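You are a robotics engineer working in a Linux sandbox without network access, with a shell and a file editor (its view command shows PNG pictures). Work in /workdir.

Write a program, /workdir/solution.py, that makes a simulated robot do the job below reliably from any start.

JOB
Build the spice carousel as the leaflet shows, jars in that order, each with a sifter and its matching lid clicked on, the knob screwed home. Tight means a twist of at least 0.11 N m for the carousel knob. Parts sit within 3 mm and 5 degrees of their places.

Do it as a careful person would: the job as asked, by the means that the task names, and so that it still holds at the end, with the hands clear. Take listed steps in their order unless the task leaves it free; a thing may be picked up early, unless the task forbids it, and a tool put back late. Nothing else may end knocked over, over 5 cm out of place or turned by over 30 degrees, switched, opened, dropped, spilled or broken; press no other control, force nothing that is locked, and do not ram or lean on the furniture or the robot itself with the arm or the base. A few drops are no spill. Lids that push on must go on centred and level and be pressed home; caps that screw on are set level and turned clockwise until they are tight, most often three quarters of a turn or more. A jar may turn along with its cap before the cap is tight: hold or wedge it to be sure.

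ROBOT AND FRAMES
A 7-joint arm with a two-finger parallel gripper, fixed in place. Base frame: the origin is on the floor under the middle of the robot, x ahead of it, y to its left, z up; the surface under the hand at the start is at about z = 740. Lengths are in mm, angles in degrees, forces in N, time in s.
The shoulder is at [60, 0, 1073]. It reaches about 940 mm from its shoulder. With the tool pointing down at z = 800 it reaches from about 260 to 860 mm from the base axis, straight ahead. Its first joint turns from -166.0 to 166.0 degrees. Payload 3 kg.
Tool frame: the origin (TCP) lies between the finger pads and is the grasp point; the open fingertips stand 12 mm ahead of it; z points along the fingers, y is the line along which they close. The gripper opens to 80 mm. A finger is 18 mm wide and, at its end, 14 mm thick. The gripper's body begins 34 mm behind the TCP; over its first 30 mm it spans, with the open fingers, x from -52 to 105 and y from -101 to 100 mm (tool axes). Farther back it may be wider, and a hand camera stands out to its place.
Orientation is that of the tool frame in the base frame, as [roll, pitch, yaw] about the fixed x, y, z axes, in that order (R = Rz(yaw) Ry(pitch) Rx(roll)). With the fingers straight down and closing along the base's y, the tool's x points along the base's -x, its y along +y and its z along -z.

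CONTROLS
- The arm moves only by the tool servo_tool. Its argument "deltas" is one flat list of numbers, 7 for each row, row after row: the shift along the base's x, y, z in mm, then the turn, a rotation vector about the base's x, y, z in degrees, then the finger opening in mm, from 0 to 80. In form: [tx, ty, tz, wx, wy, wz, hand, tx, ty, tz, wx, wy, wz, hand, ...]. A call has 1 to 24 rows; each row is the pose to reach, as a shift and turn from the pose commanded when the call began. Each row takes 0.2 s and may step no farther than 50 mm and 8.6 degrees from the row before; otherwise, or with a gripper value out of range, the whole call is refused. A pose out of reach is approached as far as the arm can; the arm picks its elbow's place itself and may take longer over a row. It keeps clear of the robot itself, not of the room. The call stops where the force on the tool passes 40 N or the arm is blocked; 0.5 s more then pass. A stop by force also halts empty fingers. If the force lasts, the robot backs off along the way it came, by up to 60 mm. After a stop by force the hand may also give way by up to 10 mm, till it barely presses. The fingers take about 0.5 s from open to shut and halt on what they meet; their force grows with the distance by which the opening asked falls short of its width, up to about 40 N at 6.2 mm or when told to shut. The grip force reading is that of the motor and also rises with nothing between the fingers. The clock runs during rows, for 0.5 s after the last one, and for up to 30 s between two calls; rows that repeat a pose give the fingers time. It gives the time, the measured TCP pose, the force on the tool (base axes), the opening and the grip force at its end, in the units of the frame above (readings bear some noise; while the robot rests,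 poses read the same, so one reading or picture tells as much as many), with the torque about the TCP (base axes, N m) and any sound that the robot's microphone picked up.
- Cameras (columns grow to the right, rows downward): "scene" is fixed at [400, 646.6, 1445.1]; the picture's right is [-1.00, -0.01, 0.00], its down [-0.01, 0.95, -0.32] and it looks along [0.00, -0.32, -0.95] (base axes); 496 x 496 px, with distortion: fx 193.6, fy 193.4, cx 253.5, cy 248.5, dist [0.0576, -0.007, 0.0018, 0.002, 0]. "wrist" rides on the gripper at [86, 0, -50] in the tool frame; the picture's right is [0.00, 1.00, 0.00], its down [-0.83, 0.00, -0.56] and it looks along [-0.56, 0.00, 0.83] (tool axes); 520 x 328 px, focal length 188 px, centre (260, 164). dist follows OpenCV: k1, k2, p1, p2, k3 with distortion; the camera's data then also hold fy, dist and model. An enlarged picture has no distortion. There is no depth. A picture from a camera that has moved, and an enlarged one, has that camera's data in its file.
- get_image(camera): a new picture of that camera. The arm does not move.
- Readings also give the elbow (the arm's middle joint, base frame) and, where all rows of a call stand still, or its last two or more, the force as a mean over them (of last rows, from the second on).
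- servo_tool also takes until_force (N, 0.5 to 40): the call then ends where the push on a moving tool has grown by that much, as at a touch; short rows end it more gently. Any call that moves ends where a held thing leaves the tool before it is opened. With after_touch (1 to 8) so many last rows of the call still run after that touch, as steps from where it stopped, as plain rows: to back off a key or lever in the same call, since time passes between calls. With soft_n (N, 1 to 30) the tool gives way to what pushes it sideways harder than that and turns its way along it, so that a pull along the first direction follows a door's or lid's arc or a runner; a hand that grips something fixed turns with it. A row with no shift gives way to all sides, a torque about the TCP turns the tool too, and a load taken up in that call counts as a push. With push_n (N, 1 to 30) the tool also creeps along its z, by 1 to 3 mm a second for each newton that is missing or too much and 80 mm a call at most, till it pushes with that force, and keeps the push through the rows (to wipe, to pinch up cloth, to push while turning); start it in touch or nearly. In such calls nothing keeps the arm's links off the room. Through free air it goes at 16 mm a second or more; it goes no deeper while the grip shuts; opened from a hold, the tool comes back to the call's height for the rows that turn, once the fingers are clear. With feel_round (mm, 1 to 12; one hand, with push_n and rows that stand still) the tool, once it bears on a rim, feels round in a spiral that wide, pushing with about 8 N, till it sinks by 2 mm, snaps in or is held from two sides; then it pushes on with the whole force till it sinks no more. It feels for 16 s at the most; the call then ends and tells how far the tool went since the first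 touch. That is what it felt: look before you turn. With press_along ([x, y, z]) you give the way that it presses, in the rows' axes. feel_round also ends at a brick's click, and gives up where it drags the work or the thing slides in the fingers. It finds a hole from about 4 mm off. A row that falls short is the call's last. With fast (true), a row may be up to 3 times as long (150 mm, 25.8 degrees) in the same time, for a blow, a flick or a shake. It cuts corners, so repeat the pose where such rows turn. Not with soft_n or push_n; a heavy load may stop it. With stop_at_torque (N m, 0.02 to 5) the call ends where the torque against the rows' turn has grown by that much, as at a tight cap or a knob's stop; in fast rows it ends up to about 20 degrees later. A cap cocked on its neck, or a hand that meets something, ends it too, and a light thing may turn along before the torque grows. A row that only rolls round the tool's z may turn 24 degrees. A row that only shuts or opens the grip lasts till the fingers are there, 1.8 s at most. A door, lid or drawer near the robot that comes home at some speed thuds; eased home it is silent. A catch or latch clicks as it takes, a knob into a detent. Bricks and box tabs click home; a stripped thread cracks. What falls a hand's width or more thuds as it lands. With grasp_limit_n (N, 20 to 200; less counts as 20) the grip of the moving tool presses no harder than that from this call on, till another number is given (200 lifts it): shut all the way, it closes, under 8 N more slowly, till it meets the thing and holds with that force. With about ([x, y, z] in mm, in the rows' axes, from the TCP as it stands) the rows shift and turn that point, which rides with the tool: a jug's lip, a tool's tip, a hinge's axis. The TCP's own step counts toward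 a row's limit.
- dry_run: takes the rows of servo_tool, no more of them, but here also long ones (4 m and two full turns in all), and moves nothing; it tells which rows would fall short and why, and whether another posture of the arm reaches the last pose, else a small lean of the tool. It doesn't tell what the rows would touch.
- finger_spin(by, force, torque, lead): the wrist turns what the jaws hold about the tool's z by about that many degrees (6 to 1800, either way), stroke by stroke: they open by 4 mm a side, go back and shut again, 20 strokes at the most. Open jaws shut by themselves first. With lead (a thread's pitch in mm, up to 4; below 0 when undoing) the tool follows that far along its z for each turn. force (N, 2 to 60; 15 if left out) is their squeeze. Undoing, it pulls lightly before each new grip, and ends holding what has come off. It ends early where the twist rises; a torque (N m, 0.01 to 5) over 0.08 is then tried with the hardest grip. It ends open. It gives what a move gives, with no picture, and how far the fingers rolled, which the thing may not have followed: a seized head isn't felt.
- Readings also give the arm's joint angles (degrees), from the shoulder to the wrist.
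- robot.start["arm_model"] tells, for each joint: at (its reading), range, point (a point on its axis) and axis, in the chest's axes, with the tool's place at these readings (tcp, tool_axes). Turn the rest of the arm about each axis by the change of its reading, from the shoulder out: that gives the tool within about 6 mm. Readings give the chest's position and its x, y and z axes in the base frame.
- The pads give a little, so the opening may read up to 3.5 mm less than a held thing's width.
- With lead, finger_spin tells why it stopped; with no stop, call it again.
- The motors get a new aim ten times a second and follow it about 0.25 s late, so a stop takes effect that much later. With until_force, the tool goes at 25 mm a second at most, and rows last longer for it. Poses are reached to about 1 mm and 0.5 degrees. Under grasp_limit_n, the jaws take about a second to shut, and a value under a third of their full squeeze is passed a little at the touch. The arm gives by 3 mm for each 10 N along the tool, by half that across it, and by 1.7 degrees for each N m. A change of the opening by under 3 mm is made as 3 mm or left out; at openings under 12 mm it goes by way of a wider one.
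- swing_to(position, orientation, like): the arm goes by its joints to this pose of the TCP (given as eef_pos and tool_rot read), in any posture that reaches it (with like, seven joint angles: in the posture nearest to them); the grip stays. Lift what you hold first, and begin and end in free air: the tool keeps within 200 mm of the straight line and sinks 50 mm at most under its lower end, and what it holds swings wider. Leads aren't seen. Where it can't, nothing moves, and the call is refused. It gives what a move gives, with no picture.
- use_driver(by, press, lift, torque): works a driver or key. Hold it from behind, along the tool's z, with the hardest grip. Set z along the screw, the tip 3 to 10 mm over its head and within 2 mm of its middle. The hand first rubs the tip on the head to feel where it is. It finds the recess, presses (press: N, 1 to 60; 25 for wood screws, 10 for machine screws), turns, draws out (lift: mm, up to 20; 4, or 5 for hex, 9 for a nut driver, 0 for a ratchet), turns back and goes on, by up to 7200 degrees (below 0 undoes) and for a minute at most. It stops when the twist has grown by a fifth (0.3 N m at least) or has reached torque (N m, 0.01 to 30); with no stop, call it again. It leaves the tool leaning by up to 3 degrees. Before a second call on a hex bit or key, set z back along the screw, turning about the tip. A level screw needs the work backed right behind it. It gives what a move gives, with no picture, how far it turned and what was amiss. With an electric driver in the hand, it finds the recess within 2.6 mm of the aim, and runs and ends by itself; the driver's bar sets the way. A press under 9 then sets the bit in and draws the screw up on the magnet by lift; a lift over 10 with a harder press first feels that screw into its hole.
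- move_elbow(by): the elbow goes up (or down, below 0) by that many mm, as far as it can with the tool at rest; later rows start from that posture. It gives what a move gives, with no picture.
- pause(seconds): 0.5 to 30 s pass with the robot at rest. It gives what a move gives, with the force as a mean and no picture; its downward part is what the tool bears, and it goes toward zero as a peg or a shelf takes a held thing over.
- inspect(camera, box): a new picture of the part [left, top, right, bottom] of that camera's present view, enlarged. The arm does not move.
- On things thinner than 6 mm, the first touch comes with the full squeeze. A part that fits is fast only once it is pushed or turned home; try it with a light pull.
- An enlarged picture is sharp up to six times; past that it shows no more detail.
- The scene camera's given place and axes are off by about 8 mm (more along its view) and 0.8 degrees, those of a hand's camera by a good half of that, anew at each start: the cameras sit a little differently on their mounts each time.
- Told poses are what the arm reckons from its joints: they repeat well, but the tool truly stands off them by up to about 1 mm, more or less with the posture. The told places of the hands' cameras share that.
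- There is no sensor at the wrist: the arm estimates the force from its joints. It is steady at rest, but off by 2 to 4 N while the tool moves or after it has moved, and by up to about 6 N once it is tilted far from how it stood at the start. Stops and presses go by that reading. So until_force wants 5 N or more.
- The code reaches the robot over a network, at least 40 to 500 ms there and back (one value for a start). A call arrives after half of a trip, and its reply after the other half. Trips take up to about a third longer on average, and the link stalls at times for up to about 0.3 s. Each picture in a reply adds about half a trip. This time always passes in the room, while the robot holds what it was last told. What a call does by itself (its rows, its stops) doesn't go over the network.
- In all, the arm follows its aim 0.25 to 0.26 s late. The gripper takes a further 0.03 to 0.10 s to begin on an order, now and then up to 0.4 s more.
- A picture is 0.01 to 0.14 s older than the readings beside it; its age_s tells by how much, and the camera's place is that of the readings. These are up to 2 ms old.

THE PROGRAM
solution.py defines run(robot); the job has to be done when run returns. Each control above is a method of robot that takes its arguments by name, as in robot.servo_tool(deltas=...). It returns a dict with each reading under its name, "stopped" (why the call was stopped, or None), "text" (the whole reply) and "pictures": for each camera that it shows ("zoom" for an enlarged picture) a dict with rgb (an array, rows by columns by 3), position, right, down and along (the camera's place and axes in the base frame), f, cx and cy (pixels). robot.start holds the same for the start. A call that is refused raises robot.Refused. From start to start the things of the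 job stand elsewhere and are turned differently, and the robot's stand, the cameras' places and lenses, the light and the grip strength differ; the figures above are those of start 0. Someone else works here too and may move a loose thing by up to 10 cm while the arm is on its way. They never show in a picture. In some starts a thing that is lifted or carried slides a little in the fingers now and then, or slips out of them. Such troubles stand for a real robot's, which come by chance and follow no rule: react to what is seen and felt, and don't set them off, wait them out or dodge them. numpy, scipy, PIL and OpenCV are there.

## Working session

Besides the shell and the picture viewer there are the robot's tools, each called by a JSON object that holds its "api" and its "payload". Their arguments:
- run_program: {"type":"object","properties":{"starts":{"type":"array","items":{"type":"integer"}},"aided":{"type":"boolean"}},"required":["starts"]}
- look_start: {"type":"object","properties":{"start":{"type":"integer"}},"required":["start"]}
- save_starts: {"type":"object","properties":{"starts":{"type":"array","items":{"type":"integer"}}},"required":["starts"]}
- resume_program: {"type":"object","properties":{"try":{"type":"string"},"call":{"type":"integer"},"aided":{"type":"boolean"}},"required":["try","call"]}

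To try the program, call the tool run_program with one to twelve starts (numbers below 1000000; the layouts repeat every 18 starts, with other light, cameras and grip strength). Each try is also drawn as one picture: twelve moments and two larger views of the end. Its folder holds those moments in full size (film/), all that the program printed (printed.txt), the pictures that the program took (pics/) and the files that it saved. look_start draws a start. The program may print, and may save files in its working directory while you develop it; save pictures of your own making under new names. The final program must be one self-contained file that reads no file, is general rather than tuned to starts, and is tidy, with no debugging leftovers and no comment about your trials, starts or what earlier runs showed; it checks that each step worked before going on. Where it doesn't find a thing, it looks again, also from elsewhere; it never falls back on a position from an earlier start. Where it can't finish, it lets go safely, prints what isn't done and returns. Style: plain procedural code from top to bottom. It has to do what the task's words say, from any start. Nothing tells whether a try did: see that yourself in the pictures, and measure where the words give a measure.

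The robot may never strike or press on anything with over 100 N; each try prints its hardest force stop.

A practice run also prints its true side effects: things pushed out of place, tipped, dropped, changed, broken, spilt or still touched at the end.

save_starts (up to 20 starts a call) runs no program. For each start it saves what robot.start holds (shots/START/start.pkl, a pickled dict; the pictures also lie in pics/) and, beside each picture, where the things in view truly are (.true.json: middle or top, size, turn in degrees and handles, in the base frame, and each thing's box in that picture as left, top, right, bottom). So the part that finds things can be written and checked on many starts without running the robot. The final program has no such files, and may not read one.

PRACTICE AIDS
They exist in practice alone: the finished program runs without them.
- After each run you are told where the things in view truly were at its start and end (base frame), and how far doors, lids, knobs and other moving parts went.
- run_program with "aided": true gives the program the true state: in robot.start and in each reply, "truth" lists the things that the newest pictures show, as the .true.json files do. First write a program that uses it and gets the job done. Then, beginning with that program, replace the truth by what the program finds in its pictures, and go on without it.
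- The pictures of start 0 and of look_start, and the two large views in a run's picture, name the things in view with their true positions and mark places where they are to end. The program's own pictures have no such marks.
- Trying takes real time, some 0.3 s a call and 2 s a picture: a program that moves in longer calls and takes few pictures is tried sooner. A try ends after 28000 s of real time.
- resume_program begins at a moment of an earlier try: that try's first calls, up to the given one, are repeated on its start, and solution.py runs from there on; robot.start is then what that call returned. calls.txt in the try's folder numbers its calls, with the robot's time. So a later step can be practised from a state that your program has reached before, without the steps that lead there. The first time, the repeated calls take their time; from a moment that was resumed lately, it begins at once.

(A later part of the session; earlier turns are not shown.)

{"api": "run_program", "payload": {"starts": [54,55,56,57,58,59,60,61,62,63,64,65]}}

```text
start 54: the program ran to its end; ended at 937 s after 507 calls; force stops 0; side effects: none; picture: runs/042_start54/film.png
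truly, at the start (base frame, mm): carousel base middle [500.0, 355.0, 831.0], turned 36.0 degrees; glide ring middle [307.0, 391.0, 745.0], turned -50.0 degrees; carousel deck middle [391.0, 589.0, 761.0], turned -43.0 degrees; carousel column middle [297.0, 768.0, 784.0], turned -13.0 degrees; brass carousel collar middle [562.0, 535.0, 744.0], turned -89.0 degrees; sage spice jar middle [844.0, 376.0, 779.0], turned -81.0 degrees; spice sifter middle [525.0, 162.0, 747.0], turned -35.0 degrees; paprika spice jar middle [595.0, 107.0, 779.0], turned 67.0 degrees; spice sifter middle [686.0, 184.0, 747.0], turned -45.0 degrees; turmeric spice jar middle [896.0, 270.0, 779.0], turned -179.0 degrees; spice sifter middle [685.0, 57.0, 747.0], turned 150.0 degrees; garlic spice jar middle [804.0, 217.0, 779.0], turned 73.0 degrees; spice sifter middle [757.0, -142.0, 747.0], turned -86.0 degrees; pepper spice jar middle [717.0, 356.0, 779.0], turned 141.0 degrees; spice sifter middle [915.0, 70.0, 747.0], turned -150.0 degrees; carousel knob middle [198.0, 757.0, 757.0], turned 74.0 degrees
truly, at the end (base frame, mm): carousel base middle [570.0, 373.0, 831.0], turned 38.0 degrees; carousel deck middle [571.0, 373.0, 789.0], turned -44.0 degrees; carousel column middle [570.0, 374.0, 854.0], turned -12.0 degrees; brass carousel collar middle [570.0, 373.0, 902.0], turned -91.0 degrees; sage spice jar middle [627.0, 384.0, 815.0], turned 49.0 degrees; paprika spice jar middle [578.0, 431.0, 815.0], turned -150.0 degrees; turmeric spice jar middle [518.0, 398.0, 815.0], turned -161.0 degrees; garlic spice jar middle [530.0, 331.0, 815.0], turned 177.0 degrees; pepper spice jar middle [598.0, 322.0, 815.0], turned 167.0 degrees; carousel knob middle [570.0, 373.0, 925.0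], turned 78.0 degrees; green spice lid middle [627.0, 384.0, 855.0], turned 25.0 degrees; red spice lid middle [578.0, 431.0, 855.0], turned -168.0 degrees; yellow spice lid middle [518.0, 398.0, 855.0], turned 176.0 degrees; white spice lid middle [530.0, 331.0, 855.0], turned -76.0 degrees; black spice lid middle [598.0, 322.0, 855.0], turned -32.0 degrees; spice carousel leaflet middle [805.0, 628.0, 873.0], turned -45.0 degrees
ring: the rod isn't where it was
The carousel is built.

start 55: the program ran to its end; ended at 888 s after 486 calls; force stops 0; side effects: none; picture: runs/042_start55/film.png
truly, at the start (base frame, mm): carousel base middle [641.0, -21.0, 831.0], turned -87.0 degrees; glide ring middle [697.0, 147.0, 745.0], turned 165.0 degrees; carousel deck middle [530.0, 218.0, 761.0], turned -18.0 degrees; carousel column middle [796.0, 85.0, 784.0], turned 112.0 degrees; brass carousel collar middle [550.0, 453.0, 744.0], turned -1.0 degrees; sage spice jar middle [630.0, -309.0, 779.0], turned 13.0 degrees; spice sifter middle [709.0, -310.0, 747.0], turned -7.0 degrees; paprika spice jar middle [739.0, -582.0, 779.0], turned 133.0 degrees; spice sifter middle [785.0, -58.0, 747.0], turned 18.0 degrees; turmeric spice jar middle [764.0, -233.0, 779.0], turned 7.0 degrees; spice sifter middle [575.0, -396.0, 747.0], turned 51.0 degrees; garlic spice jar middle [681.0, -235.0, 779.0], turned 121.0 degrees; spice sifter middle [393.0, -56.0, 747.0], turned -99.0 degrees; pepper spice jar middle [787.0, -152.0, 779.0], turned -134.0 degrees; spice sifter middle [467.0, -422.0, 747.0], turned -107.0 degrees; carousel knob middle [791.0, 248.0, 757.0], turned 156.0 degrees
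truly, at the end (base frame, mm): carousel base middle [641.0, -22.0, 831.0], turned -88.0 degrees; carousel deck middle [642.0, -22.0, 789.0], turned -13.0 degrees; carousel column middle [641.0, -22.0, 854.0], turned 109.0 degrees; brass carousel collar middle [641.0, -22.0, 902.0], turned -1.0 degrees; sage spice jar middle [692.0, -51.0, 815.0], turned 1.0 degrees; paprika spice jar middle [685.0, 17.0, 815.0], turned 109.0 degrees; turmeric spice jar middle [618.0, 32.0, 815.0], turned -91.0 degrees; garlic spice jar middle [584.0, -27.0, 815.0], turned -128.0 degrees; pepper spice jar middle [628.0, -79.0, 815.0], turned -136.0 degrees; carousel knob middle [641.0, -22.0, 925.0], turned 158.0 degrees; green spice lid middle [692.0, -51.0, 855.0], turned 172.0 degrees; red spice lid middle [685.0, 17.0, 855.0], turned -121.0 degrees; yellow spice lid middle [618.0, 32.0, 855.0], turned 15.0 degrees; white spice lid middle [584.0, -27.0, 855.0], turned -44.0 degrees; black spice lid middle [628.0, -79.0, 855.0], turned -110.0 degrees; spice carousel leaflet middle [964.0, -25.0, 873.0], turned -90.0 degrees
The carousel is built.

start 56: the program ran to its end; ended at 914 s after 467 calls; force stops 1, the hardest at 40 N; side effects: none; picture: runs/042_start56/film.png
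truly, at the start (base frame, mm): carousel base middle [624.0, -23.0, 831.0], turned -90.0 degrees; glide ring middle [805.0, 244.0, 745.0], turned 92.0 degrees; carousel deck middle [529.0, 186.0, 761.0], turned -89.0 degrees; carousel column middle [700.0, 123.0, 784.0], turned 79.0 degrees; brass carousel collar middle [688.0, 437.0, 744.0], turned -137.0 degrees; sage spice jar middle [527.0, -511.0, 779.0], turned 166.0 degrees; spice sifter middle [452.0, -374.0, 747.0], turned 80.0 degrees; paprika spice jar middle [687.0, -420.0, 779.0], turned -118.0 degrees; spice sifter middle [763.0, -63.0, 747.0], turned 130.0 degrees; turmeric spice jar middle [728.0, -270.0, 779.0], turned 102.0 degrees; spice sifter middle [783.0, -172.0, 747.0], turned 29.0 degrees; garlic spice jar middle [402.0, -122.0, 779.0], turned 69.0 degrees; spice sifter middle [716.0, -579.0, 747.0], turned 16.0 degrees; pepper spice jar middle [705.0, -183.0, 779.0], turned -168.0 degrees; spice sifter middle [761.0, -403.0, 747.0], turned 11.0 degrees; carousel knob middle [451.0, 366.0, 757.0], turned -172.0 degrees
truly, at the end (base frame, mm): carousel base middle [625.0, -22.0, 831.0], turned -90.0 degrees; carousel deck middle [625.0, -23.0, 789.0], turned -85.0 degrees; carousel column middle [624.0, -23.0, 854.0], turned 81.0 degrees; brass carousel collar middle [625.0, -22.0, 902.0], turned -139.0 degrees; sage spice jar middle [675.0, -51.0, 815.0], turned 84.0 degrees; paprika spice jar middle [669.0, 17.0, 815.0], turned -80.0 degrees; turmeric spice jar middle [602.0, 32.0, 815.0], turned -41.0 degrees; garlic spice jar middle [568.0, -27.0, 815.0], turned -159.0 degrees; pepper spice jar middle [612.0, -78.0, 815.0], turned -137.0 degrees; carousel knob middle [625.0,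 -22.0, 925.0], turned -169.0 degrees; green spice lid middle [675.0, -51.0, 855.0], turned 29.0 degrees; red spice lid middle [669.0, 17.0, 855.0], turned -41.0 degrees; yellow spice lid middle [602.0, 32.0, 855.0], turned -139.0 degrees; white spice lid middle [568.0, -27.0, 855.0], turned 8.0 degrees; black spice lid middle [612.0, -78.0, 855.0], turned 100.0 degrees; spice carousel leaflet middle [964.0, -25.0, 873.0], turned -90.0 degrees
The carousel is built.

start 57: the program ran to its end; ended at 969 s after 521 calls; force stops 0; side effects: none; picture: runs/042_start57/film.png
truly, at the start (base frame, mm): carousel base middle [569.0, 139.0, 831.0], turned -135.0 degrees; glide ring middle [789.0, 451.0, 745.0], turned 93.0 degrees; carousel deck middle [549.0, 419.0, 761.0], turned -80.0 degrees; carousel column middle [725.0, 354.0, 784.0], turned 17.0 degrees; brass carousel collar middle [516.0, 651.0, 744.0], turned 126.0 degrees; sage spice jar middle [551.0, -289.0, 779.0], turned -82.0 degrees; spice sifter middle [912.0, -133.0, 747.0], turned -136.0 degrees; paprika spice jar middle [707.0, -113.0, 779.0], turned 82.0 degrees; spice sifter middle [773.0, -31.0, 747.0], turned 96.0 degrees; turmeric spice jar middle [756.0, -297.0, 779.0], turned 121.0 degrees; spice sifter middle [743.0, 154.0, 747.0], turned 140.0 degrees; garlic spice jar middle [658.0, -303.0, 779.0], turned -23.0 degrees; spice sifter middle [864.0, -226.0, 747.0], turned 111.0 degrees; pepper spice jar middle [742.0, 244.0, 779.0], turned -129.0 degrees; spice sifter middle [387.0, -326.0, 747.0], turned 75.0 degrees; carousel knob middle [441.0, 572.0, 757.0], turned 35.0 degrees
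truly, at the end (base frame, mm): carousel base middle [569.0, 139.0, 831.0], turned -135.0 degrees; carousel deck middle [570.0, 139.0, 789.0], turned -80.0 degrees; carousel column middle [570.0, 140.0, 854.0], turned 20.0 degrees; brass carousel collar middle [570.0, 139.0, 902.0], turned 124.0 degrees; sage spice jar middle [622.0, 114.0, 815.0], turned 165.0 degrees; paprika spice jar middle [610.0, 182.0, 815.0], turned 127.0 degrees; turmeric spice jar middle [543.0, 192.0, 815.0], turned -161.0 degrees; garlic spice jar middle [513.0, 130.0, 815.0], turned -14.0 degrees; pepper spice jar middle [561.0, 82.0, 815.0], turned 38.0 degrees; carousel knob middle [569.0, 139.0, 925.0], turned 33.0 degrees; green spice lid middle [622.0, 114.0, 855.0], turned -106.0 degrees; red spice lid middle [610.0, 182.0, 855.0], turned 14.0 degrees; yellow spice lid middle [543.0, 192.0, 855.0], turned -98.0 degrees; white spice lid middle [513.0, 130.0, 855.0], turned 145.0 degrees; black spice lid middle [561.0, 82.0, 855.0], turned -20.0 degrees
ring: the rod isn't where it was
The carousel is built.

start 58: the program ran to its end; ended at 755 s after 427 calls; force stops 0; side effects: none; picture: runs/042_start58/film.png
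truly, at the start (base frame, mm): carousel base middle [376.0, 557.0, 831.0], turned -43.0 degrees; glide ring middle [46.0, 738.0, 745.0], turned -141.0 degrees; carousel deck middle [246.0, 739.0, 761.0], turned -43.0 degrees; carousel column middle [492.0, 500.0, 784.0], turned 49.0 degrees; brass carousel collar middle [80.0, 554.0, 744.0], turned 63.0 degrees; sage spice jar middle [755.0, 547.0, 779.0], turned -148.0 degrees; spice sifter middle [173.0, 588.0, 747.0], turned 66.0 degrees; paprika spice jar middle [585.0, 257.0, 779.0], turned -148.0 degrees; spice sifter middle [569.0, 398.0, 747.0], turned -177.0 degrees; turmeric spice jar middle [492.0, 648.0, 779.0], turned -120.0 degrees; spice sifter middle [759.0, 379.0, 747.0], turned -178.0 degrees; garlic spice jar middle [858.0, 351.0, 779.0], turned -128.0 degrees; spice sifter middle [740.0, 219.0, 747.0], turned -179.0 degrees; pepper spice jar middle [714.0, 434.0, 779.0], turned -151.0 degrees; spice sifter middle [531.0, 585.0, 747.0], turned 114.0 degrees; carousel knob middle [419.0, 722.0, 757.0], turned 175.0 degrees
truly, at the end (base frame, mm): carousel base middle [376.0, 557.0, 831.0], turned -43.0 degrees; carousel deck middle [376.0, 556.0, 789.0], turned -52.0 degrees; carousel column middle [492.0, 500.0, 784.0], turned 49.0 degrees; brass carousel collar middle [80.0, 554.0, 744.0], turned 63.0 degrees; sage spice jar middle [434.0, 559.0, 815.0], turned -26.0 degrees; spice sifter middle [391.0, 612.0, 855.0], turned 94.0 degrees; paprika spice jar middle [391.0, 613.0, 815.0], turned 1.0 degrees; turmeric spice jar middle [328.0, 590.0, 815.0], turned -170.0 degrees; spice sifter middle [395.0, 502.0, 855.0], turned -112.0 degrees; garlic spice jar middle [330.0, 522.0, 815.0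], turned -141.0 degrees; spice sifter middle [331.0, 522.0, 855.0], turned -103.0 degrees; pepper spice jar middle [395.0, 501.0, 815.0], turned -23.0 degrees; spice sifter middle [329.0, 590.0, 855.0], turned -149.0 degrees; carousel knob middle [419.0, 722.0, 757.0], turned 175.0 degrees; green spice lid middle [434.0, 559.0, 855.0], turned -165.0 degrees; red spice lid middle [870.0, 477.0, 762.0], turned 16.0 degrees
paprika lid: the move ended early (stopped in row 9: the held thing left the tool; the commanded pose is now the measured one)
paprika lid: not found: paprika lid
paprika lid: the hand can't get at the paprika lid
paprika lid: the hand can't get at the paprika lid
paprika lid: the hand can't get at the paprika lid
Stopped: the paprika lid can't be mounted. Not done: paprika lid, turmeric lid, garlic lid, pepper lid, column, collar, knob.

start 59: the program ran to its end; ended at 933 s after 467 calls; force stops 0; side effects: none; picture: runs/042_start59/film.png
truly, at the start (base frame, mm): carousel base middle [622.0, 28.0, 831.0], turned -81.0 degrees; glide ring middle [506.0, 367.0, 745.0], turned 150.0 degrees; carousel deck middle [657.0, 283.0, 761.0], turned 94.0 degrees; carousel column middle [477.0, -11.0, 784.0], turned 3.0 degrees; brass carousel collar middle [807.0, 152.0, 744.0], turned 67.0 degrees; sage spice jar middle [562.0, -176.0, 779.0], turned 154.0 degrees; spice sifter middle [653.0, -109.0, 747.0], turned -72.0 degrees; paprika spice jar middle [694.0, -428.0, 779.0], turned -95.0 degrees; spice sifter middle [777.0, 62.0, 747.0], turned 87.0 degrees; turmeric spice jar middle [788.0, -88.0, 779.0], turned 30.0 degrees; spice sifter middle [378.0, -299.0, 747.0], turned -172.0 degrees; garlic spice jar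 middle [492.0, -484.0, 779.0], turned 175.0 degrees; spice sifter middle [490.0, -121.0, 747.0], turned 51.0 degrees; pepper spice jar middle [715.0, -268.0, 779.0], turned -128.0 degrees; spice sifter middle [689.0, -173.0, 747.0], turned -67.0 degrees; carousel knob middle [638.0, 453.0, 757.0], turned 89.0 degrees
truly, at the end (base frame, mm): carousel base middle [622.0, 28.0, 831.0], turned -81.0 degrees; carousel deck middle [621.0, 30.0, 789.0], turned 94.0 degrees; carousel column middle [622.0, 28.0, 854.0], turned -1.0 degrees; brass carousel collar middle [622.0, 28.0, 902.0], turned 66.0 degrees; sage spice jar middle [680.0, 33.0, 815.0], turned 149.0 degrees; paprika spice jar middle [635.0, 86.0, 815.0], turned -52.0 degrees; turmeric spice jar middle [573.0, 59.0, 815.0], turned 128.0 degrees; garlic spice jar middle [577.0, -8.0, 815.0], turned -32.0 degrees; pepper spice jar middle [643.0, -25.0, 815.0], turned -92.0 degrees; carousel knob middle [622.0, 28.0, 925.0], turned 92.0 degrees; green spice lid middle [680.0, 33.0, 855.0], turned -75.0 degrees; red spice lid middle [635.0, 86.0, 855.0], turned -18.0 degrees; yellow spice lid middle [573.0, 59.0, 855.0], turned 151.0 degrees; white spice lid middle [577.0, -8.0, 855.0], turned -161.0 degrees; black spice lid middle [643.0, -25.0, 855.0], turned -132.0 degrees; spice carousel leaflet middle [964.0, 25.0, 873.0], turned -90.0 degrees
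knob: it sits badly in the fingers
The carousel is built.

start 60: the program ran to its end; ended at 1004 s after 451 calls; force stops 0; side effects: none; picture: runs/042_start60/film.png
truly, at the start (base frame, mm): carousel base middle [389.0, 402.0, 831.0], turned -88.0 degrees; glide ring middle [250.0, 515.0, 745.0], turned 74.0 degrees; carousel deck middle [216.0, 780.0, 761.0], turned -125.0 degrees; carousel column middle [585.0, 607.0, 784.0], turned -9.0 degrees; brass carousel collar middle [-7.0, 738.0, 744.0], turned 44.0 degrees; sage spice jar middle [819.0, 267.0, 779.0], turned -148.0 degrees; spice sifter middle [329.0, 246.0, 747.0], turned -133.0 degrees; paprika spice jar middle [765.0, 199.0, 779.0], turned -112.0 degrees; spice sifter middle [798.0, 449.0, 747.0], turned -99.0 degrees; turmeric spice jar middle [621.0, 383.0, 779.0], turned -121.0 degrees; spice sifter middle [660.0, 522.0, 747.0], turned 0.0 degrees; garlic spice jar middle [916.0, 167.0, 779.0], turned -59.0 degrees; spice sifter middle [579.0, 325.0, 747.0], turned 99.0 degrees; pepper spice jar middle [724.0, 409.0, 779.0], turned -142.0 degrees; spice sifter middle [533.0, 510.0, 747.0], turned 3.0 degrees; carousel knob middle [384.0, 639.0, 757.0], turned 140.0 degrees
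truly, at the end (base frame, mm): carousel deck middle [388.0, 402.0, 789.0], turned -125.0 degrees; carousel column middle [389.0, 402.0, 854.0], turned -7.0 degrees; brass carousel collar middle [389.0, 402.0, 902.0], turned 37.0 degrees; sage spice jar middle [448.0, 404.0, 815.0], turned 156.0 degrees; paprika spice jar middle [406.0, 459.0, 815.0], turned -77.0 degrees; turmeric spice jar middle [341.0, 436.0, 815.0], turned -54.0 degrees; garlic spice jar middle [342.0, 369.0, 815.0], turned -52.0 degrees; pepper spice jar middle [408.0, 348.0, 815.0], turned -8.0 degrees; carousel knob middle [389.0, 402.0, 925.0], turned 143.0 degrees; green spice lid middle [448.0, 404.0, 855.0], turned 16.0 degrees; red spice lid middle [406.0, 459.0, 855.0], turned -156.0 degrees; yellow spice lid middle [341.0, 436.0, 855.0], turned 46.0 degrees; white spice lid middle [342.0, 369.0, 855.0], turned 146.0 degrees; black spice lid middle [408.0, 348.0, 855.0], turned 33.0 degrees
The carousel is built.

start 61: the program ran to its end; ended at 1179 s after 521 calls; force stops 0; side effects: none; picture: runs/042_start61/film.png
truly, at the start (base frame, mm): carousel base middle [737.0, -142.0, 831.0], turned 9.0 degrees; glide ring middle [530.0, 170.0, 745.0], turned -49.0 degrees; carousel deck middle [516.0, 8.0, 761.0], turned 2.0 degrees; carousel column middle [692.0, 42.0, 784.0], turned -144.0 degrees; brass carousel collar middle [810.0, 268.0, 744.0], turned -92.0 degrees; sage spice jar middle [653.0, -473.0, 779.0], turned -130.0 degrees; spice sifter middle [459.0, -269.0, 747.0], turned -149.0 degrees; paprika spice jar middle [788.0, -462.0, 779.0], turned 76.0 degrees; spice sifter middle [775.0, -371.0, 747.0], turned -180.0 degrees; turmeric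 spice jar middle [370.0, -176.0, 779.0], turned 170.0 degrees; spice sifter middle [554.0, -179.0, 747.0], turned 155.0 degrees; garlic spice jar middle [646.0, -687.0, 779.0], turned -4.0 degrees; spice sifter middle [672.0, -375.0, 747.0], turned 12.0 degrees; pepper spice jar middle [536.0, -511.0, 779.0], turned -50.0 degrees; spice sifter middle [579.0, -315.0, 747.0], turned -48.0 degrees; carousel knob middle [768.0, 14.0, 757.0], turned -61.0 degrees
truly, at the end (base frame, mm): carousel base middle [736.0, -141.0, 831.0], turned 9.0 degrees; carousel deck middle [737.0, -141.0, 789.0], turned 1.0 degrees; carousel column middle [736.0, -142.0, 854.0], turned -145.0 degrees; brass carousel collar middle [736.0, -142.0, 902.0], turned -92.0 degrees; sage spice jar middle [792.0, -157.0, 815.0], turned -38.0 degrees; paprika spice jar middle [770.0, -92.0, 815.0], turned 59.0 degrees; turmeric spice jar middle [701.0, -94.0, 815.0], turned -129.0 degrees; garlic spice jar middle [682.0, -159.0, 815.0], turned 116.0 degrees; pepper spice jar middle [738.0, -198.0, 815.0], turned -62.0 degrees; carousel knob middle [736.0, -141.0, 925.0], turned -57.0 degrees; green spice lid middle [792.0, -157.0, 855.0], turned -59.0 degrees; red spice lid middle [770.0, -92.0, 855.0], turned -76.0 degrees; yellow spice lid middle [701.0, -94.0, 855.0], turned 4.0 degrees; white spice lid middle [682.0, -159.0, 855.0], turned 96.0 degrees; black spice lid middle [738.0, -198.0, 855.0], turned 92.0 degrees; spice carousel leaflet middle [953.0, -61.0, 873.0], turned -92.0 degrees
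sage jar: it doesn't go on
The carousel is built.

start 62: the program ran to its end; ended at 985 s after 487 calls; force stops 0; side effects: none; picture: runs/042_start62/film.png
truly, at the start (base frame, mm): carousel base middle [625.0, -72.0, 831.0], turned -89.0 degrees; glide ring middle [748.0, 216.0, 745.0], turned -85.0 degrees; carousel deck middle [482.0, 162.0, 761.0], turned -154.0 degrees; carousel column middle [774.0, -55.0, 784.0], turned -122.0 degrees; brass carousel collar middle [662.0, 209.0, 744.0], turned 159.0 degrees; sage spice jar middle [380.0, -497.0, 779.0], turned -94.0 degrees; spice sifter middle [743.0, -511.0, 747.0], turned -33.0 degrees; paprika spice jar middle [808.0, -375.0, 779.0], turned 63.0 degrees; spice sifter middle [807.0, -202.0, 747.0], turned 161.0 degrees; turmeric spice jar middle [702.0, -376.0, 779.0], turned -41.0 degrees; spice sifter middle [811.0, -268.0, 747.0], turned 25.0 degrees; garlic spice jar middle [492.0, -169.0, 779.0], turned -143.0 degrees; spice sifter middle [610.0, -234.0, 747.0], turned 154.0 degrees; pepper spice jar middle [817.0, -131.0, 779.0], turned -19.0 degrees; spice sifter middle [574.0, -485.0, 747.0], turned 54.0 degrees; carousel knob middle [413.0, 367.0, 757.0], turned -66.0 degrees
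truly, at the end (base frame, mm): carousel base middle [625.0, -72.0, 831.0], turned -89.0 degrees; carousel deck middle [625.0, -73.0, 789.0], turned -149.0 degrees; carousel column middle [625.0, -72.0, 854.0], turned -125.0 degrees; brass carousel collar middle [625.0, -72.0, 902.0], turned 163.0 degrees; sage spice jar middle [679.0, -94.0, 815.0], turned -165.0 degrees; paprika spice jar middle [663.0, -28.0, 815.0], turned 43.0 degrees; turmeric spice jar middle [595.0, -22.0, 815.0], turned -4.0 degrees; garlic spice jar middle [569.0, -85.0, 815.0], turned -47.0 degrees; pepper spice jar middle [620.0, -129.0, 815.0], turned 161.0 degrees; carousel knob middle [625.0, -72.0, 925.0], turned -66.0 degrees; green spice lid middle [679.0, -94.0, 855.0], turned -122.0 degrees; red spice lid middle [663.0, -28.0, 855.0], turned 132.0 degrees; yellow spice lid middle [595.0, -22.0, 855.0], turned -137.0 degrees; white spice lid middle [569.0, -85.0, 855.0], turned -160.0 degrees; black spice lid middle [620.0, -129.0, 855.0], turned 81.0 degrees; spice carousel leaflet middle [964.0, -75.0, 873.0], turned -90.0 degrees
The carousel is built.

start 63: the program ran to its end; ended at 156 s after 88 calls; force stops 0; side effects: none; picture: runs/042_start63/film.png
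truly, at the start (base frame, mm): carousel base middle [621.0, 23.0, 831.0], turned 99.0 degrees; glide ring middle [413.0, 192.0, 745.0], turned -118.0 degrees; carousel deck middle [678.0, 313.0, 761.0], turned 20.0 degrees; carousel column middle [527.0, 219.0, 784.0], turned 159.0 degrees; brass carousel collar middle [504.0, 409.0, 744.0], turned -13.0 degrees; sage spice jar middle [903.0, -319.0, 779.0], turned 107.0 degrees; spice sifter middle [743.0, -221.0, 747.0], turned 71.0 degrees; paprika spice jar middle [740.0, -455.0, 779.0], turned -42.0 degrees; spice sifter middle [765.0, -32.0, 747.0], turned 16.0 degrees; turmeric spice jar middle [824.0, -286.0, 779.0], turned 71.0 degrees; spice sifter middle [450.0, -247.0, 747.0], turned 126.0 degrees; garlic spice jar middle [770.0, -100.0, 779.0], turned -67.0 degrees; spice sifter middle [591.0, -450.0, 747.0], turned 16.0 degrees; pepper spice jar middle [650.0, -122.0, 779.0], turned 70.0 degrees; spice sifter middle [406.0, -379.0, 747.0], turned 3.0 degrees; carousel knob middle [762.0, 61.0, 757.0], turned 121.0 degrees
truly, at the end (base frame, mm): carousel base middle [621.0, 23.0, 831.0], turned 99.0 degrees; carousel deck middle [678.0, 313.0, 761.0], turned 20.0 degrees; sage spice jar middle [903.0, -319.0, 779.0], turned 107.0 degrees; spice sifter middle [743.0, -221.0, 747.0], turned 71.0 degrees; paprika spice jar middle [740.0, -455.0, 779.0], turned -42.0 degrees; spice sifter middle [765.0, -32.0, 747.0], turned 16.0 degrees; turmeric spice jar middle [824.0, -286.0, 779.0], turned 71.0 degrees; spice sifter middle [450.0, -247.0, 747.0], turned 126.0 degrees; garlic spice jar middle [770.0, -100.0, 779.0], turned -67.0 degrees; pepper spice jar middle [650.0, -122.0, 779.0], turned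 70.0 degrees; spice sifter middle [406.0, -379.0, 747.0], turned 3.0 degrees; carousel knob middle [762.0, 61.0, 757.0], turned 121.0 degrees; yellow spice lid middle [412.0, -31.0, 751.0], turned 31.0 degrees
Stopped: not found: sage jar. Not done: ring, deck, sage jar, paprika jar, turmeric jar, garlic jar, pepper jar, sage sifter, paprika sifter, turmeric sifter, garlic sifter, pepper sifter, sage lid, paprika lid, turmeric lid, garlic lid, pepper lid, column, collar, knob.

start 64: the program ran to its end; ended at 850 s after 483 calls; force stops 0; side effects: none; picture: runs/042_start64/film.png
truly, at the start (base frame, mm): carousel base middle [608.0, 73.0, 831.0], turned -97.0 degrees; glide ring middle [421.0, 520.0, 745.0], turned -70.0 degrees; carousel deck middle [586.0, 315.0, 761.0], turned 132.0 degrees; carousel column middle [824.0, 356.0, 784.0], turned 11.0 degrees; brass carousel collar middle [694.0, 539.0, 744.0], turned -19.0 degrees; sage spice jar middle [754.0, 67.0, 779.0], turned 67.0 degrees; spice sifter middle [799.0, 138.0, 747.0], turned 1.0 degrees; paprika spice jar middle [742.0, -327.0, 779.0], turned -180.0 degrees; spice sifter middle [855.0, -382.0, 747.0], turned -13.0 degrees; turmeric spice jar middle [443.0, 105.0, 779.0], turned 148.0 degrees; spice sifter middle [471.0, -10.0, 747.0], turned -11.0 degrees; garlic spice jar middle [677.0, -248.0, 779.0], turned -26.0 degrees; spice sifter middle [602.0, -69.0, 747.0], turned -49.0 degrees; pepper spice jar middle [787.0, 243.0, 779.0], turned 68.0 degrees; spice sifter middle [779.0, -240.0, 747.0], turned 173.0 degrees; carousel knob middle [753.0, 347.0, 757.0], turned -143.0 degrees
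truly, at the end (base frame, mm): carousel base middle [608.0, 73.0, 831.0], turned -97.0 degrees; carousel deck middle [607.0, 74.0, 789.0], turned 164.0 degrees; carousel column middle [607.0, 72.0, 854.0], turned 8.0 degrees; brass carousel collar middle [607.0, 73.0, 902.0], turned -21.0 degrees; sage spice jar middle [665.0, 76.0, 815.0], turned 73.0 degrees; paprika spice jar middle [623.0, 130.0, 815.0], turned -154.0 degrees; turmeric spice jar middle [559.0, 106.0, 815.0], turned -146.0 degrees; garlic spice jar middle [561.0, 37.0, 815.0], turned 100.0 degrees; pepper spice jar middle [627.0, 19.0, 815.0], turned 54.0 degrees; carousel knob middle [608.0, 73.0, 925.0], turned -136.0 degrees; green spice lid middle [665.0, 76.0, 855.0], turned -50.0 degrees; red spice lid middle [623.0, 130.0, 855.0], turned -54.0 degrees; yellow spice lid middle [559.0, 106.0, 855.0], turned 165.0 degrees; white spice lid middle [561.0, 37.0, 855.0], turned 67.0 degrees; black spice lid middle [627.0, 19.0, 855.0], turned 53.0 degrees; spice carousel leaflet middle [964.0, 75.0, 873.0], turned -90.0 degrees
knob: it sits badly in the fingers
The carousel is built.

start 65: the program ran to its end; ended at 528 s after 263 calls; force stops 0; side effects: none; picture: runs/042_start65/film.png
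truly, at the start (base frame, mm): carousel base middle [569.0, 449.0, 831.0], turned 43.0 degrees; glide ring middle [287.0, 807.0, 745.0], turned -20.0 degrees; carousel deck middle [329.0, 602.0, 761.0], turned 146.0 degrees; carousel column middle [157.0, 527.0, 784.0], turned -37.0 degrees; brass carousel collar middle [395.0, 467.0, 744.0], turned -145.0 degrees; sage spice jar middle [463.0, 171.0, 779.0], turned -59.0 degrees; spice sifter middle [542.0, 629.0, 747.0], turned 78.0 degrees; paprika spice jar middle [580.0, 26.0, 779.0], turned -140.0 degrees; spice sifter middle [908.0, 122.0, 747.0], turned -101.0 degrees; turmeric spice jar middle [715.0, 409.0, 779.0], turned 47.0 degrees; spice sifter middle [450.0, 365.0, 747.0], turned 12.0 degrees; garlic spice jar middle [675.0, 225.0, 779.0], turned 58.0 degrees; spice sifter middle [701.0, 332.0, 747.0], turned 137.0 degrees; pepper spice jar middle [885.0, 240.0, 779.0], turned -179.0 degrees; spice sifter middle [511.0, 231.0, 747.0], turned 21.0 degrees; carousel knob middle [480.0, 659.0, 757.0], turned -142.0 degrees
truly, at the end (base frame, mm): carousel base middle [569.0, 449.0, 831.0], turned 43.0 degrees; carousel deck middle [568.0, 449.0, 789.0], turned 144.0 degrees; carousel column middle [157.0, 527.0, 784.0], turned -37.0 degrees; brass carousel collar middle [395.0, 467.0, 744.0], turned -145.0 degrees; sage spice jar middle [625.0, 430.0, 815.0], turned 50.0 degrees; spice sifter middle [542.0, 629.0, 747.0], turned 78.0 degrees; paprika spice jar middle [540.0, -4.0, 762.0], turned -51.0 degrees; turmeric spice jar middle [715.0, 409.0, 779.0], turned 47.0 degrees; spice sifter middle [450.0, 365.0, 747.0], turned 12.0 degrees; garlic spice jar middle [675.0, 225.0, 779.0], turned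 58.0 degrees; spice sifter middle [701.0, 332.0, 747.0], turned 137.0 degrees; pepper spice jar middle [885.0, 240.0, 779.0], turned -179.0 degrees; spice sifter middle [511.0, 231.0, 747.0], turned 21.0 degrees; carousel knob middle [480.0, 659.0, 757.0], turned -142.0 degrees; green spice lid middle [356.0, 391.0, 751.0], turned 114.0 degrees; red spice lid middle [606.0, 142.0, 751.0], turned -63.0 degrees
paprika jar: the move ended early (stopped in row 4: the held thing left the tool; the commanded pose is now the measured one)
paprika jar: not found: paprika jar
paprika jar: not found: paprika jar
paprika jar: not found: paprika jar
paprika jar: not found: paprika jar
Stopped: the paprika jar can't be mounted. Not done: paprika jar, turmeric jar, garlic jar, pepper jar, sage sifter, paprika sifter, turmeric sifter, garlic sifter, pepper sifter, sage lid, paprika lid, turmeric lid, garlic lid, pepper lid, column, collar, knob.
```

```bash
cd /workdir; echo == 56; grep -B6 -A4 "passed\|40 N\|blocked" runs/042_start56/log.txt | cut -c1-230 | head -30;  for s in 57 61 59 64; do echo == $s; grep -B9 -A1 TROUBLE runs/042_start$s/log.txt | cut -c1-200; done
```

```text
== 56
 123.3 c67      see deck 6 score 0.89 d [-0.24, -0.72, 0.01]
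 131.9 c72      elbow [44.3, 1.3, -26.8, 134.4, -50.8, 49.9, -64.2] -> [44.3, 1.3, -26.8, 134.4, -50.8, 49.9, -64.2] [0.0, 0.4, -0.2]
 132.9 c73      held deck score 0.83 d [-0.18, -0.53, 0.01] tilt [0.0, 0.0]
 132.9 c74      see rod 7 score 0.59 d [-0.61, 0.61, 0.0]
 138.8 c77      over turn 120 lean 37.7 F [-2.2, -0.4, 0.2] open 27.3
 141.7 c78      down left -0.2 foot 166.5 F [-2.2, -0.2, 1.9] open 27.3
 143.0 c79      ! [623.4, -21.8, 935.9] F [-1.5, -1.8, 1.2] open 27.4 ['stopped in row 4: the force on the tool passed its limit at 40 N (the readings are from after the stop); the c']
 143.0 c79      down left 102.4 foot 159.2 F [-1.5, -1.8, 1.2] open 27.4
 148.1 c80      down left 0.3 foot 57.1 F [-2.7, -0.2, 2.0] open 27.3
 152.8 c84      elbow [38.1, 10.6, -35.3, 130.5, -53.1, 36.2, -70.7] -> [38.1, 10.6, -35.3, 130.5, -53.1, 36.2, -70.7] [0.0, 0.0, 0.0]
 153.8 c85      see deck 9 score 0.87 d [0.8, 0.84, 0.15]
== 57
 135.9 c73   search 23 {'ring': [789.0, 452.0]}
 135.9 c73   STATE ring
 135.9 c73   pick ring [789.0, 452.0, 740.0] r858 ('turn 180 lean 38', [0.0, 0.0, 17.0])
 141.6 c75      elbow [9.7, 56.2, 31.4, 70.2, -46.8, 25.0, -155.3] -> [21.4, 51.7, 13.7, 72.5, -22.1, 19.6, -167.4] [-0.7, 1.1, 0.8]
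 144.3 c77      see ring 20 score 0.93 d [0.38, -1.34, 0.0]
 145.9 c79      see ring 6 score 0.86 d [0.38, 0.12, 0.0]
 155.2 c84      elbow [121.8, 10.7, -109.5, 158.3, -25.8, -14.2, -145.9] -> [121.8, 10.8, -109.5, 158.3, -25.8, -14.3, -145.9] [0.2, 0.2, 0.3]
 156.1 c85      held ring score 0.91 d [0.28, 0.33, -0.38] tilt [0.0, 0.0]
 156.1 c86      see rod 7 score 0.09 d [-2.69, -5.23, 0.0]
 156.1 c86   TROUBLE <run_path>.Trouble: the rod isn't where it was ['mount', 'put_on', 'line_up'] [529.4, 141.2, 963.4] 50.3
 158.2 c87   set_down ring
== 61
 219.3 c110     ! [794.8, -155.8, 852.4] F [6.7, -4.4, -1.6] open 43.4 ['stopped in row 3: the force on the tool changed by as much as was asked; the commanded pose now lies on the ro']
 219.3 c110     down left 17.5 foot 53.9 F [6.7, -4.4, -1.6] open 43.4
 226.0 c111     ! [801.9, -159.2, 844.0] F [2.4, -1.7, 3.5] open 43.4 ['the tool went since the first touch: [7.0, -2.8, -8.7]', 'stopped in row 4: it sank and bears again, or is held from two sides; 
 227.7 c112     ! [801.8, -159.4, 844.0] F [1.5, -1.4, 4.1] open 43.4 ['stopped in row 4: the force on the tool changed by as much as was asked; the commanded pose now lies on the ro']
 227.7 c112     down left 9.1 foot 45.5 F [1.5, -1.4, 4.1] open 43.4
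 245.2 c113     ! [805.9, -159.2, 843.4] F [3.9, 1.5, 4.7] open 43.4 ['the tool went since the first touch: [4.1, 0.0, -0.6]']
 246.8 c114     ! [804.6, -159.9, 843.4] F [2.9, 0.7, 0.6] open 43.4 ['stopped in row 3: the force on the tool changed by as much as was asked; the commanded pose now lies on the ro']
 246.8 c114     down left 8.5 foot 44.9 F [2.9, 0.7, 0.6] open 43.4
 264.1 c115     ! [806.1, -162.6, 843.1] F [4.5, -1.1, 5.9] open 43.4 ['the tool went since the first touch: [1.3, -2.8, -0.4]']
 264.1 c115  TROUBLE <run_path>.Trouble: it doesn't go on ['mount', 'put_on', 'lower'] [806.1, -162.6, 843.1] 43.4
 265.4 c116  set_down sage jar
== 59
 702.9 c420     down left 0.2 foot 156.7 F [0.3, -0.5, 1.4] open 33.6
 707.0 c424     see collar 9 score 0.75 d [0.43, -0.63, 0.0]
 707.0 c424  PLACED collar
 707.0 c424  STATE knob
 707.0 c424  pick knob [640.0, 451.0, 740.0] r735 ('turn 98 lean 0', [0.0, 0.0, 22.0])
 710.9 c426     elbow [16.2, 44.2, 30.8, 76.2, -23.1, 65.6, -86.1] -> [21.6, 42.2, 22.8, 76.5, -16.8, 64.3, -89.2] [0.1, -0.2, 0.0]
 713.7 c428     see knob 20 score 0.95 d [-2.25, 0.44, 0.0]
 715.5 c430     see knob 6 score 0.75 d [0.35, -0.53, 0.0]
 726.0 c435     held knob score 0.91 d [-0.95, 2.38, -0.58] tilt [-2.6, 6.1]
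 726.0 c435  TROUBLE <run_path>.Trouble: it sits badly in the fingers ['mount', 'put_on', 'line_up', 'measure_load'] [615.1, 33.3, 967.2] 37.1
 728.1 c436  set_down knob
== 64
 638.4 c434     down left 0.4 foot 156.9 F [0.4, 0.4, -2.1] open 34.3
 641.9 c438     see collar 9 score 0.70 d [1.05, 0.25, 0.0]
 641.9 c438  PLACED collar
 641.9 c438  STATE knob
 641.9 c438  pick knob [753.0, 348.0, 740.0] r775 ('turn 135 lean 0', [0.0, 0.0, 22.0])
 646.1 c441     see knob 20 score 0.95 d [-1.18, 0.47, 0.0]
 647.4 c443     see knob 6 score 0.78 d [-0.36, 0.15, 0.0]
 656.2 c448     elbow [-17.5, 7.4, 25.9, 126.4, -4.9, 47.0, -153.5] -> [-17.5, 7.5, 25.9, 126.3, -4.9, 47.0, -153.5] [0.2, 0.4, -0.1]
 657.0 c449     held knob score 0.83 d [4.87, -0.14, -1.81] tilt [-0.5, -6.4]
 657.0 c449  TROUBLE <run_path>.Trouble: it sits badly in the fingers ['mount', 'put_on', 'line_up', 'measure_load'] [598.2, 76.2, 968.0] 36.9
 658.6 c450  set_down knob
```

```bash
cd /workdir && for s in 58 65; do echo == $s; grep -m1 -B7 -A14 "left the tool" runs/042_start$s/log.txt | cut -c1-200; done; echo == 63; cut -c1-200 runs/042_start63/log.txt | grep -v elbow | head -20; grep -h "since the first" runs/042*/log.txt | cut -c1-170
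```

```text
== 58
 554.3 c347     down left 23.1 foot 101.6 F [1.9, 0.3, 1.3] open 43.9
 558.2 c351     see lid 9 score 0.91 d [-0.62, -0.03, 0.0]
 558.2 c351  PLACED sage lid
 558.2 c351  STATE paprika lid
 558.2 c351  pick paprika lid [612.0, 124.0, 740.0] r566 ('turn -8 lean 25', [0.0, 0.0, 17.0])
 563.1 c354     see lid 20 score 0.93 d [-0.12, 0.74, 0.0]
 564.5 c356     see lid 6 score 0.79 d [-0.52, 0.13, 0.0]
 571.6 c360     ! [607.1, 219.0, 958.8] F [2.4, -1.2, -2.8] open 0.0 ['heard: thud', 'stopped in row 9: the held thing left the tool; the commanded pose is now the measured one']
 571.6 c360     SHORT [([611.0, 124.7, 958.0], -7, 25), ([353.6, 640.5, 964.0], 79, 25)] at [607.1, 219.0, 958.8] 8 25 [28.0, 29.2, -6.2, 91.8, -0.4, 84.3, -7.3]
 571.6 c360  TROUBLE <run_path>.Trouble: the move ended early (stopped in row 9: the held thing left the tool; the commanded pose is now the measured one) ['mount', 'put_on', 'line_up', 'travel', 'fol
 577.9 c364     see deck 115 score 0.75 d [-0.33, -0.4, -0.81]
 577.9 c364  STATE paprika lid
 577.9 c364  pick paprika lid [607.0, 219.0, 740.0] r589 ('turn 128 lean 25', [0.0, 0.0, 17.0])
 583.8 c367     see lid 20 score 0.05 d [2.93, -20.11, 0.0]
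 588.4 c371  search 2 {'paprika lid': None}
 591.5 c375  search 4 {'paprika lid': None}
 597.9 c379  search 6 {'paprika lid': None}
 607.5 c383  search 8 {'paprika lid': None}
 616.1 c388     elbow [75.0, 23.0, 31.0, 95.7, -44.8, 80.6, -58.8] -> [75.0, 23.0, 31.0, 95.7, -44.8, 80.6, -58.8] [0.2, 0.0, 0.0]
 617.0 c389  search 10 {'paprika lid': None}
 619.5 c391     elbow [84.9, 24.5, 37.5, 95.3, -47.2, 82.4, -57.4] -> [99.0, 21.4, 20.1, 95.9, -40.7, 78.5, -60.6] [0.1, 0.1, -0.3]
 622.4 c394     elbow [109.7, 21.7, 25.2, 96.3, -42.7, 78.8, -60.0] -> [109.6, 21.7, 25.2, 96.3, -42.7, 78.8, -60.0] [0.3, 0.2, 0.1]
== 65
 208.4 c96      down left 0.3 foot 36.0 F [-0.4, -0.2, 0.1] open 42.8
 213.3 c100     see jar 9 score 0.58 d [0.16, -0.33, 0.0]
 213.3 c100  PLACED sage jar
 213.3 c100  STATE paprika jar
 213.3 c100  pick paprika jar [580.0, 26.0, 740.0] r521 ('turn -52 lean 25', [0.0, 0.0, 58.0])
 219.4 c103     see jar 20 score 0.69 d [-0.04, 0.44, 0.0]
 221.7 c105     see jar 6 score 0.62 d [0.08, 0.22, 0.0]
 230.8 c109     ! [580.4, 26.7, 928.7] F [-1.5, 1.4, -1.7] open 0.0 ['stopped in row 4: the held thing left the tool; the commanded pose is now the measured one']
 230.8 c109     SHORT [([580.6, 26.3, 997.6], -52, 25), ([582.2, 537.3, 1003.6], 72, 25)] at [580.4, 26.7, 928.7] -52 25 [5.2, 15.8, -8.3, 118.4, 22.0, 65.8, 33.6]
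 230.8 c109  TROUBLE <run_path>.Trouble: the move ended early (stopped in row 4: the held thing left the tool; the commanded pose is now the measured one) ['mount', 'put_on', 'line_up', 'travel', 'fol
 240.6 c114     see deck 115 score 0.70 d [-0.66, -0.18, -0.2]
 240.6 c114  STATE paprika jar
 240.6 c114  pick paprika jar [581.0, 27.0, 740.0] r521 ('turn 128 lean 25', [0.0, 0.0, 58.0])
 247.5 c117     see jar 20 score 0.09 d [9.52, 0.63, 0.0]
 253.8 c121  search 2 {'paprika jar': None}
 259.7 c125  search 4 {'paprika jar': None}
 269.0 c129  search 6 {'paprika jar': None}
 280.9 c133  search 8 {'paprika jar': None}
 284.1 c135     elbow [46.9, 22.7, 30.4, 95.9, -44.7, 80.4, -58.8] -> [46.9, 22.7, 30.4, 95.9, -44.7, 80.4, -58.8] [0.3, -0.2, 0.1]
 287.9 c138     elbow [57.0, 24.1, 36.5, 95.6, -46.9, 81.6, -57.8] -> [71.2, 21.1, 19.1, 96.2, -40.5, 77.8, -61.0] [-0.3, 0.1, 0.0]
 289.5 c139  search 10 {'paprika jar': None}
 292.8 c141     elbow [80.0, 22.1, 26.5, 95.9, -43.0, 79.4, -59.5] -> [80.0, 22.1, 26.5, 95.9, -42.9, 79.4, -59.5] [0.0, -0.1, 0.0]
== 63
  29.5 c27   search 11 {'base': [622.0, 21.0], 'deck': [680.0, 310.0]}
  40.3 c30      see deck 22 score 0.81 d [-5.11, 1.84, -0.14]
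  44.1 c32      see deck 22 score 0.83 d [-4.19, 6.74, -0.18]
  50.5 c34      see deck 22 score 0.73 d [-2.65, -0.05, 0.02]
  54.6 c36      see deck 22 score 0.74 d [0.29, 2.91, 0.04]
  58.3 c39      see deck 22 score 0.78 d [2.15, 4.48, -0.09]
  58.3 c39   calib [-2.86, 2.37, 7.15, -0.09, 0.49, -0.4, -0.24]
  65.7 c42   leaflet [876.0, 50.0, 740.0] [0.5, 0.01, 0.87]
  65.7 c42   search 11 {'ring': [414.0, 191.0], 'sage jar': None, 'paprika jar': [741.0, -453.0], 'turmeric jar': [819.0, -280.0], 'garlic jar': [771.0, -99.0], 'pepper jar': [651.0, -123.0], 'sage si
  92.0 c49   search 13 {'sage jar': None}
 111.0 c57   search 15 {'sage jar': None}
 116.9 c61   search 17 {'sage jar': None}
 123.0 c65   search 19 {'sage jar': None}
 128.3 c69   search 21 {'sage jar': None}
 135.3 c74   search 23 {'sage jar': None}
 143.6 c80   search 25 {'sage jar': None}
 151.5 c86   search 27 {'sage jar': None}
 151.5 c86   TROUBLE <run_path>.Trouble: not found: sage jar ['run', 'survey', 'find'] [182.2, -620.0, 1050.0] 79.9
 155.6 c88   END 0 {'base': [622.1, 20.8]}
 779.5 c499     ! [569.4, 372.9, 938.1] F [2.6, 2.5, -1.3] open 37.1 ['the tool went since the first touch: [-0.7, -0.6, 0.3]', 'stopped in row 4: it sank and bears again
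 727.6 c477     ! [640.2, -22.6, 937.9] F [5.0, 2.3, -1.9] open 36.8 ['the tool went since the first touch: [-0.6, -0.3, -3.9]', 'stopped in row 4: it sank and bears agai
 244.3 c136     ! [388.9, 612.4, 843.7] F [1.1, 3.7, 2.3] open 43.9 ['the tool went since the first touch: [2.6, 1.7, -1.9]']
 776.0 c459     ! [621.4, 27.7, 938.1] F [0.1, 0.1, 2.7] open 36.8 ['the tool went since the first touch: [-0.3, 2.7, -6.1]', 'stopped in row 4: it sank and bears again, 
 333.1 c155     ! [342.4, 368.6, 834.9] F [-0.9, -2.4, 2.6] open 44.0 ['the tool went since the first touch: [-1.1, 1.0, -0.1]', 'stopped in row 4: it sank and bears agai
 804.0 c422     ! [388.4, 401.4, 915.3] F [0.3, 2.2, 0.7] open 33.7 ['the tool went since the first touch: [-1.6, -2.0, -0.7]', 'stopped in row 4: it sank and bears again
 838.1 c442     ! [389.0, 402.8, 937.4] F [3.5, 0.9, 2.2] open 36.6 ['the tool went since the first touch: [-3.8, -0.5, -5.9]', 'stopped in row 4: it sank and bears again
 226.0 c111     ! [801.9, -159.2, 844.0] F [2.4, -1.7, 3.5] open 43.4 ['the tool went since the first touch: [7.0, -2.8, -8.7]', 'stopped in row 4: it sank and bears agai
 245.2 c113     ! [805.9, -159.2, 843.4] F [3.9, 1.5, 4.7] open 43.4 ['the tool went since the first touch: [4.1, 0.0, -0.6]']
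 264.1 c115     ! [806.1, -162.6, 843.1] F [4.5, -1.1, 5.9] open 43.4 ['the tool went since the first touch: [1.3, -2.8, -0.4]']
 314.5 c139     ! [795.4, -161.6, 843.9] F [1.2, -1.1, -1.6] open 43.7 ['the tool went since the first touch: [2.5, -2.0, -6.1]', 'stopped in row 4: it sank and bears aga
 323.2 c141     ! [797.4, -164.4, 834.6] F [0.4, -0.8, 0.4] open 43.7 ['the tool went since the first touch: [1.1, -2.8, -7.7]', 'stopped in row 4: it sank and bears agai
 811.2 c478     ! [625.5, -71.2, 937.8] F [-0.5, 1.2, 0.8] open 36.6 ['the tool went since the first touch: [2.2, 1.4, -6.0]', 'stopped in row 4: it sank and bears again,
```

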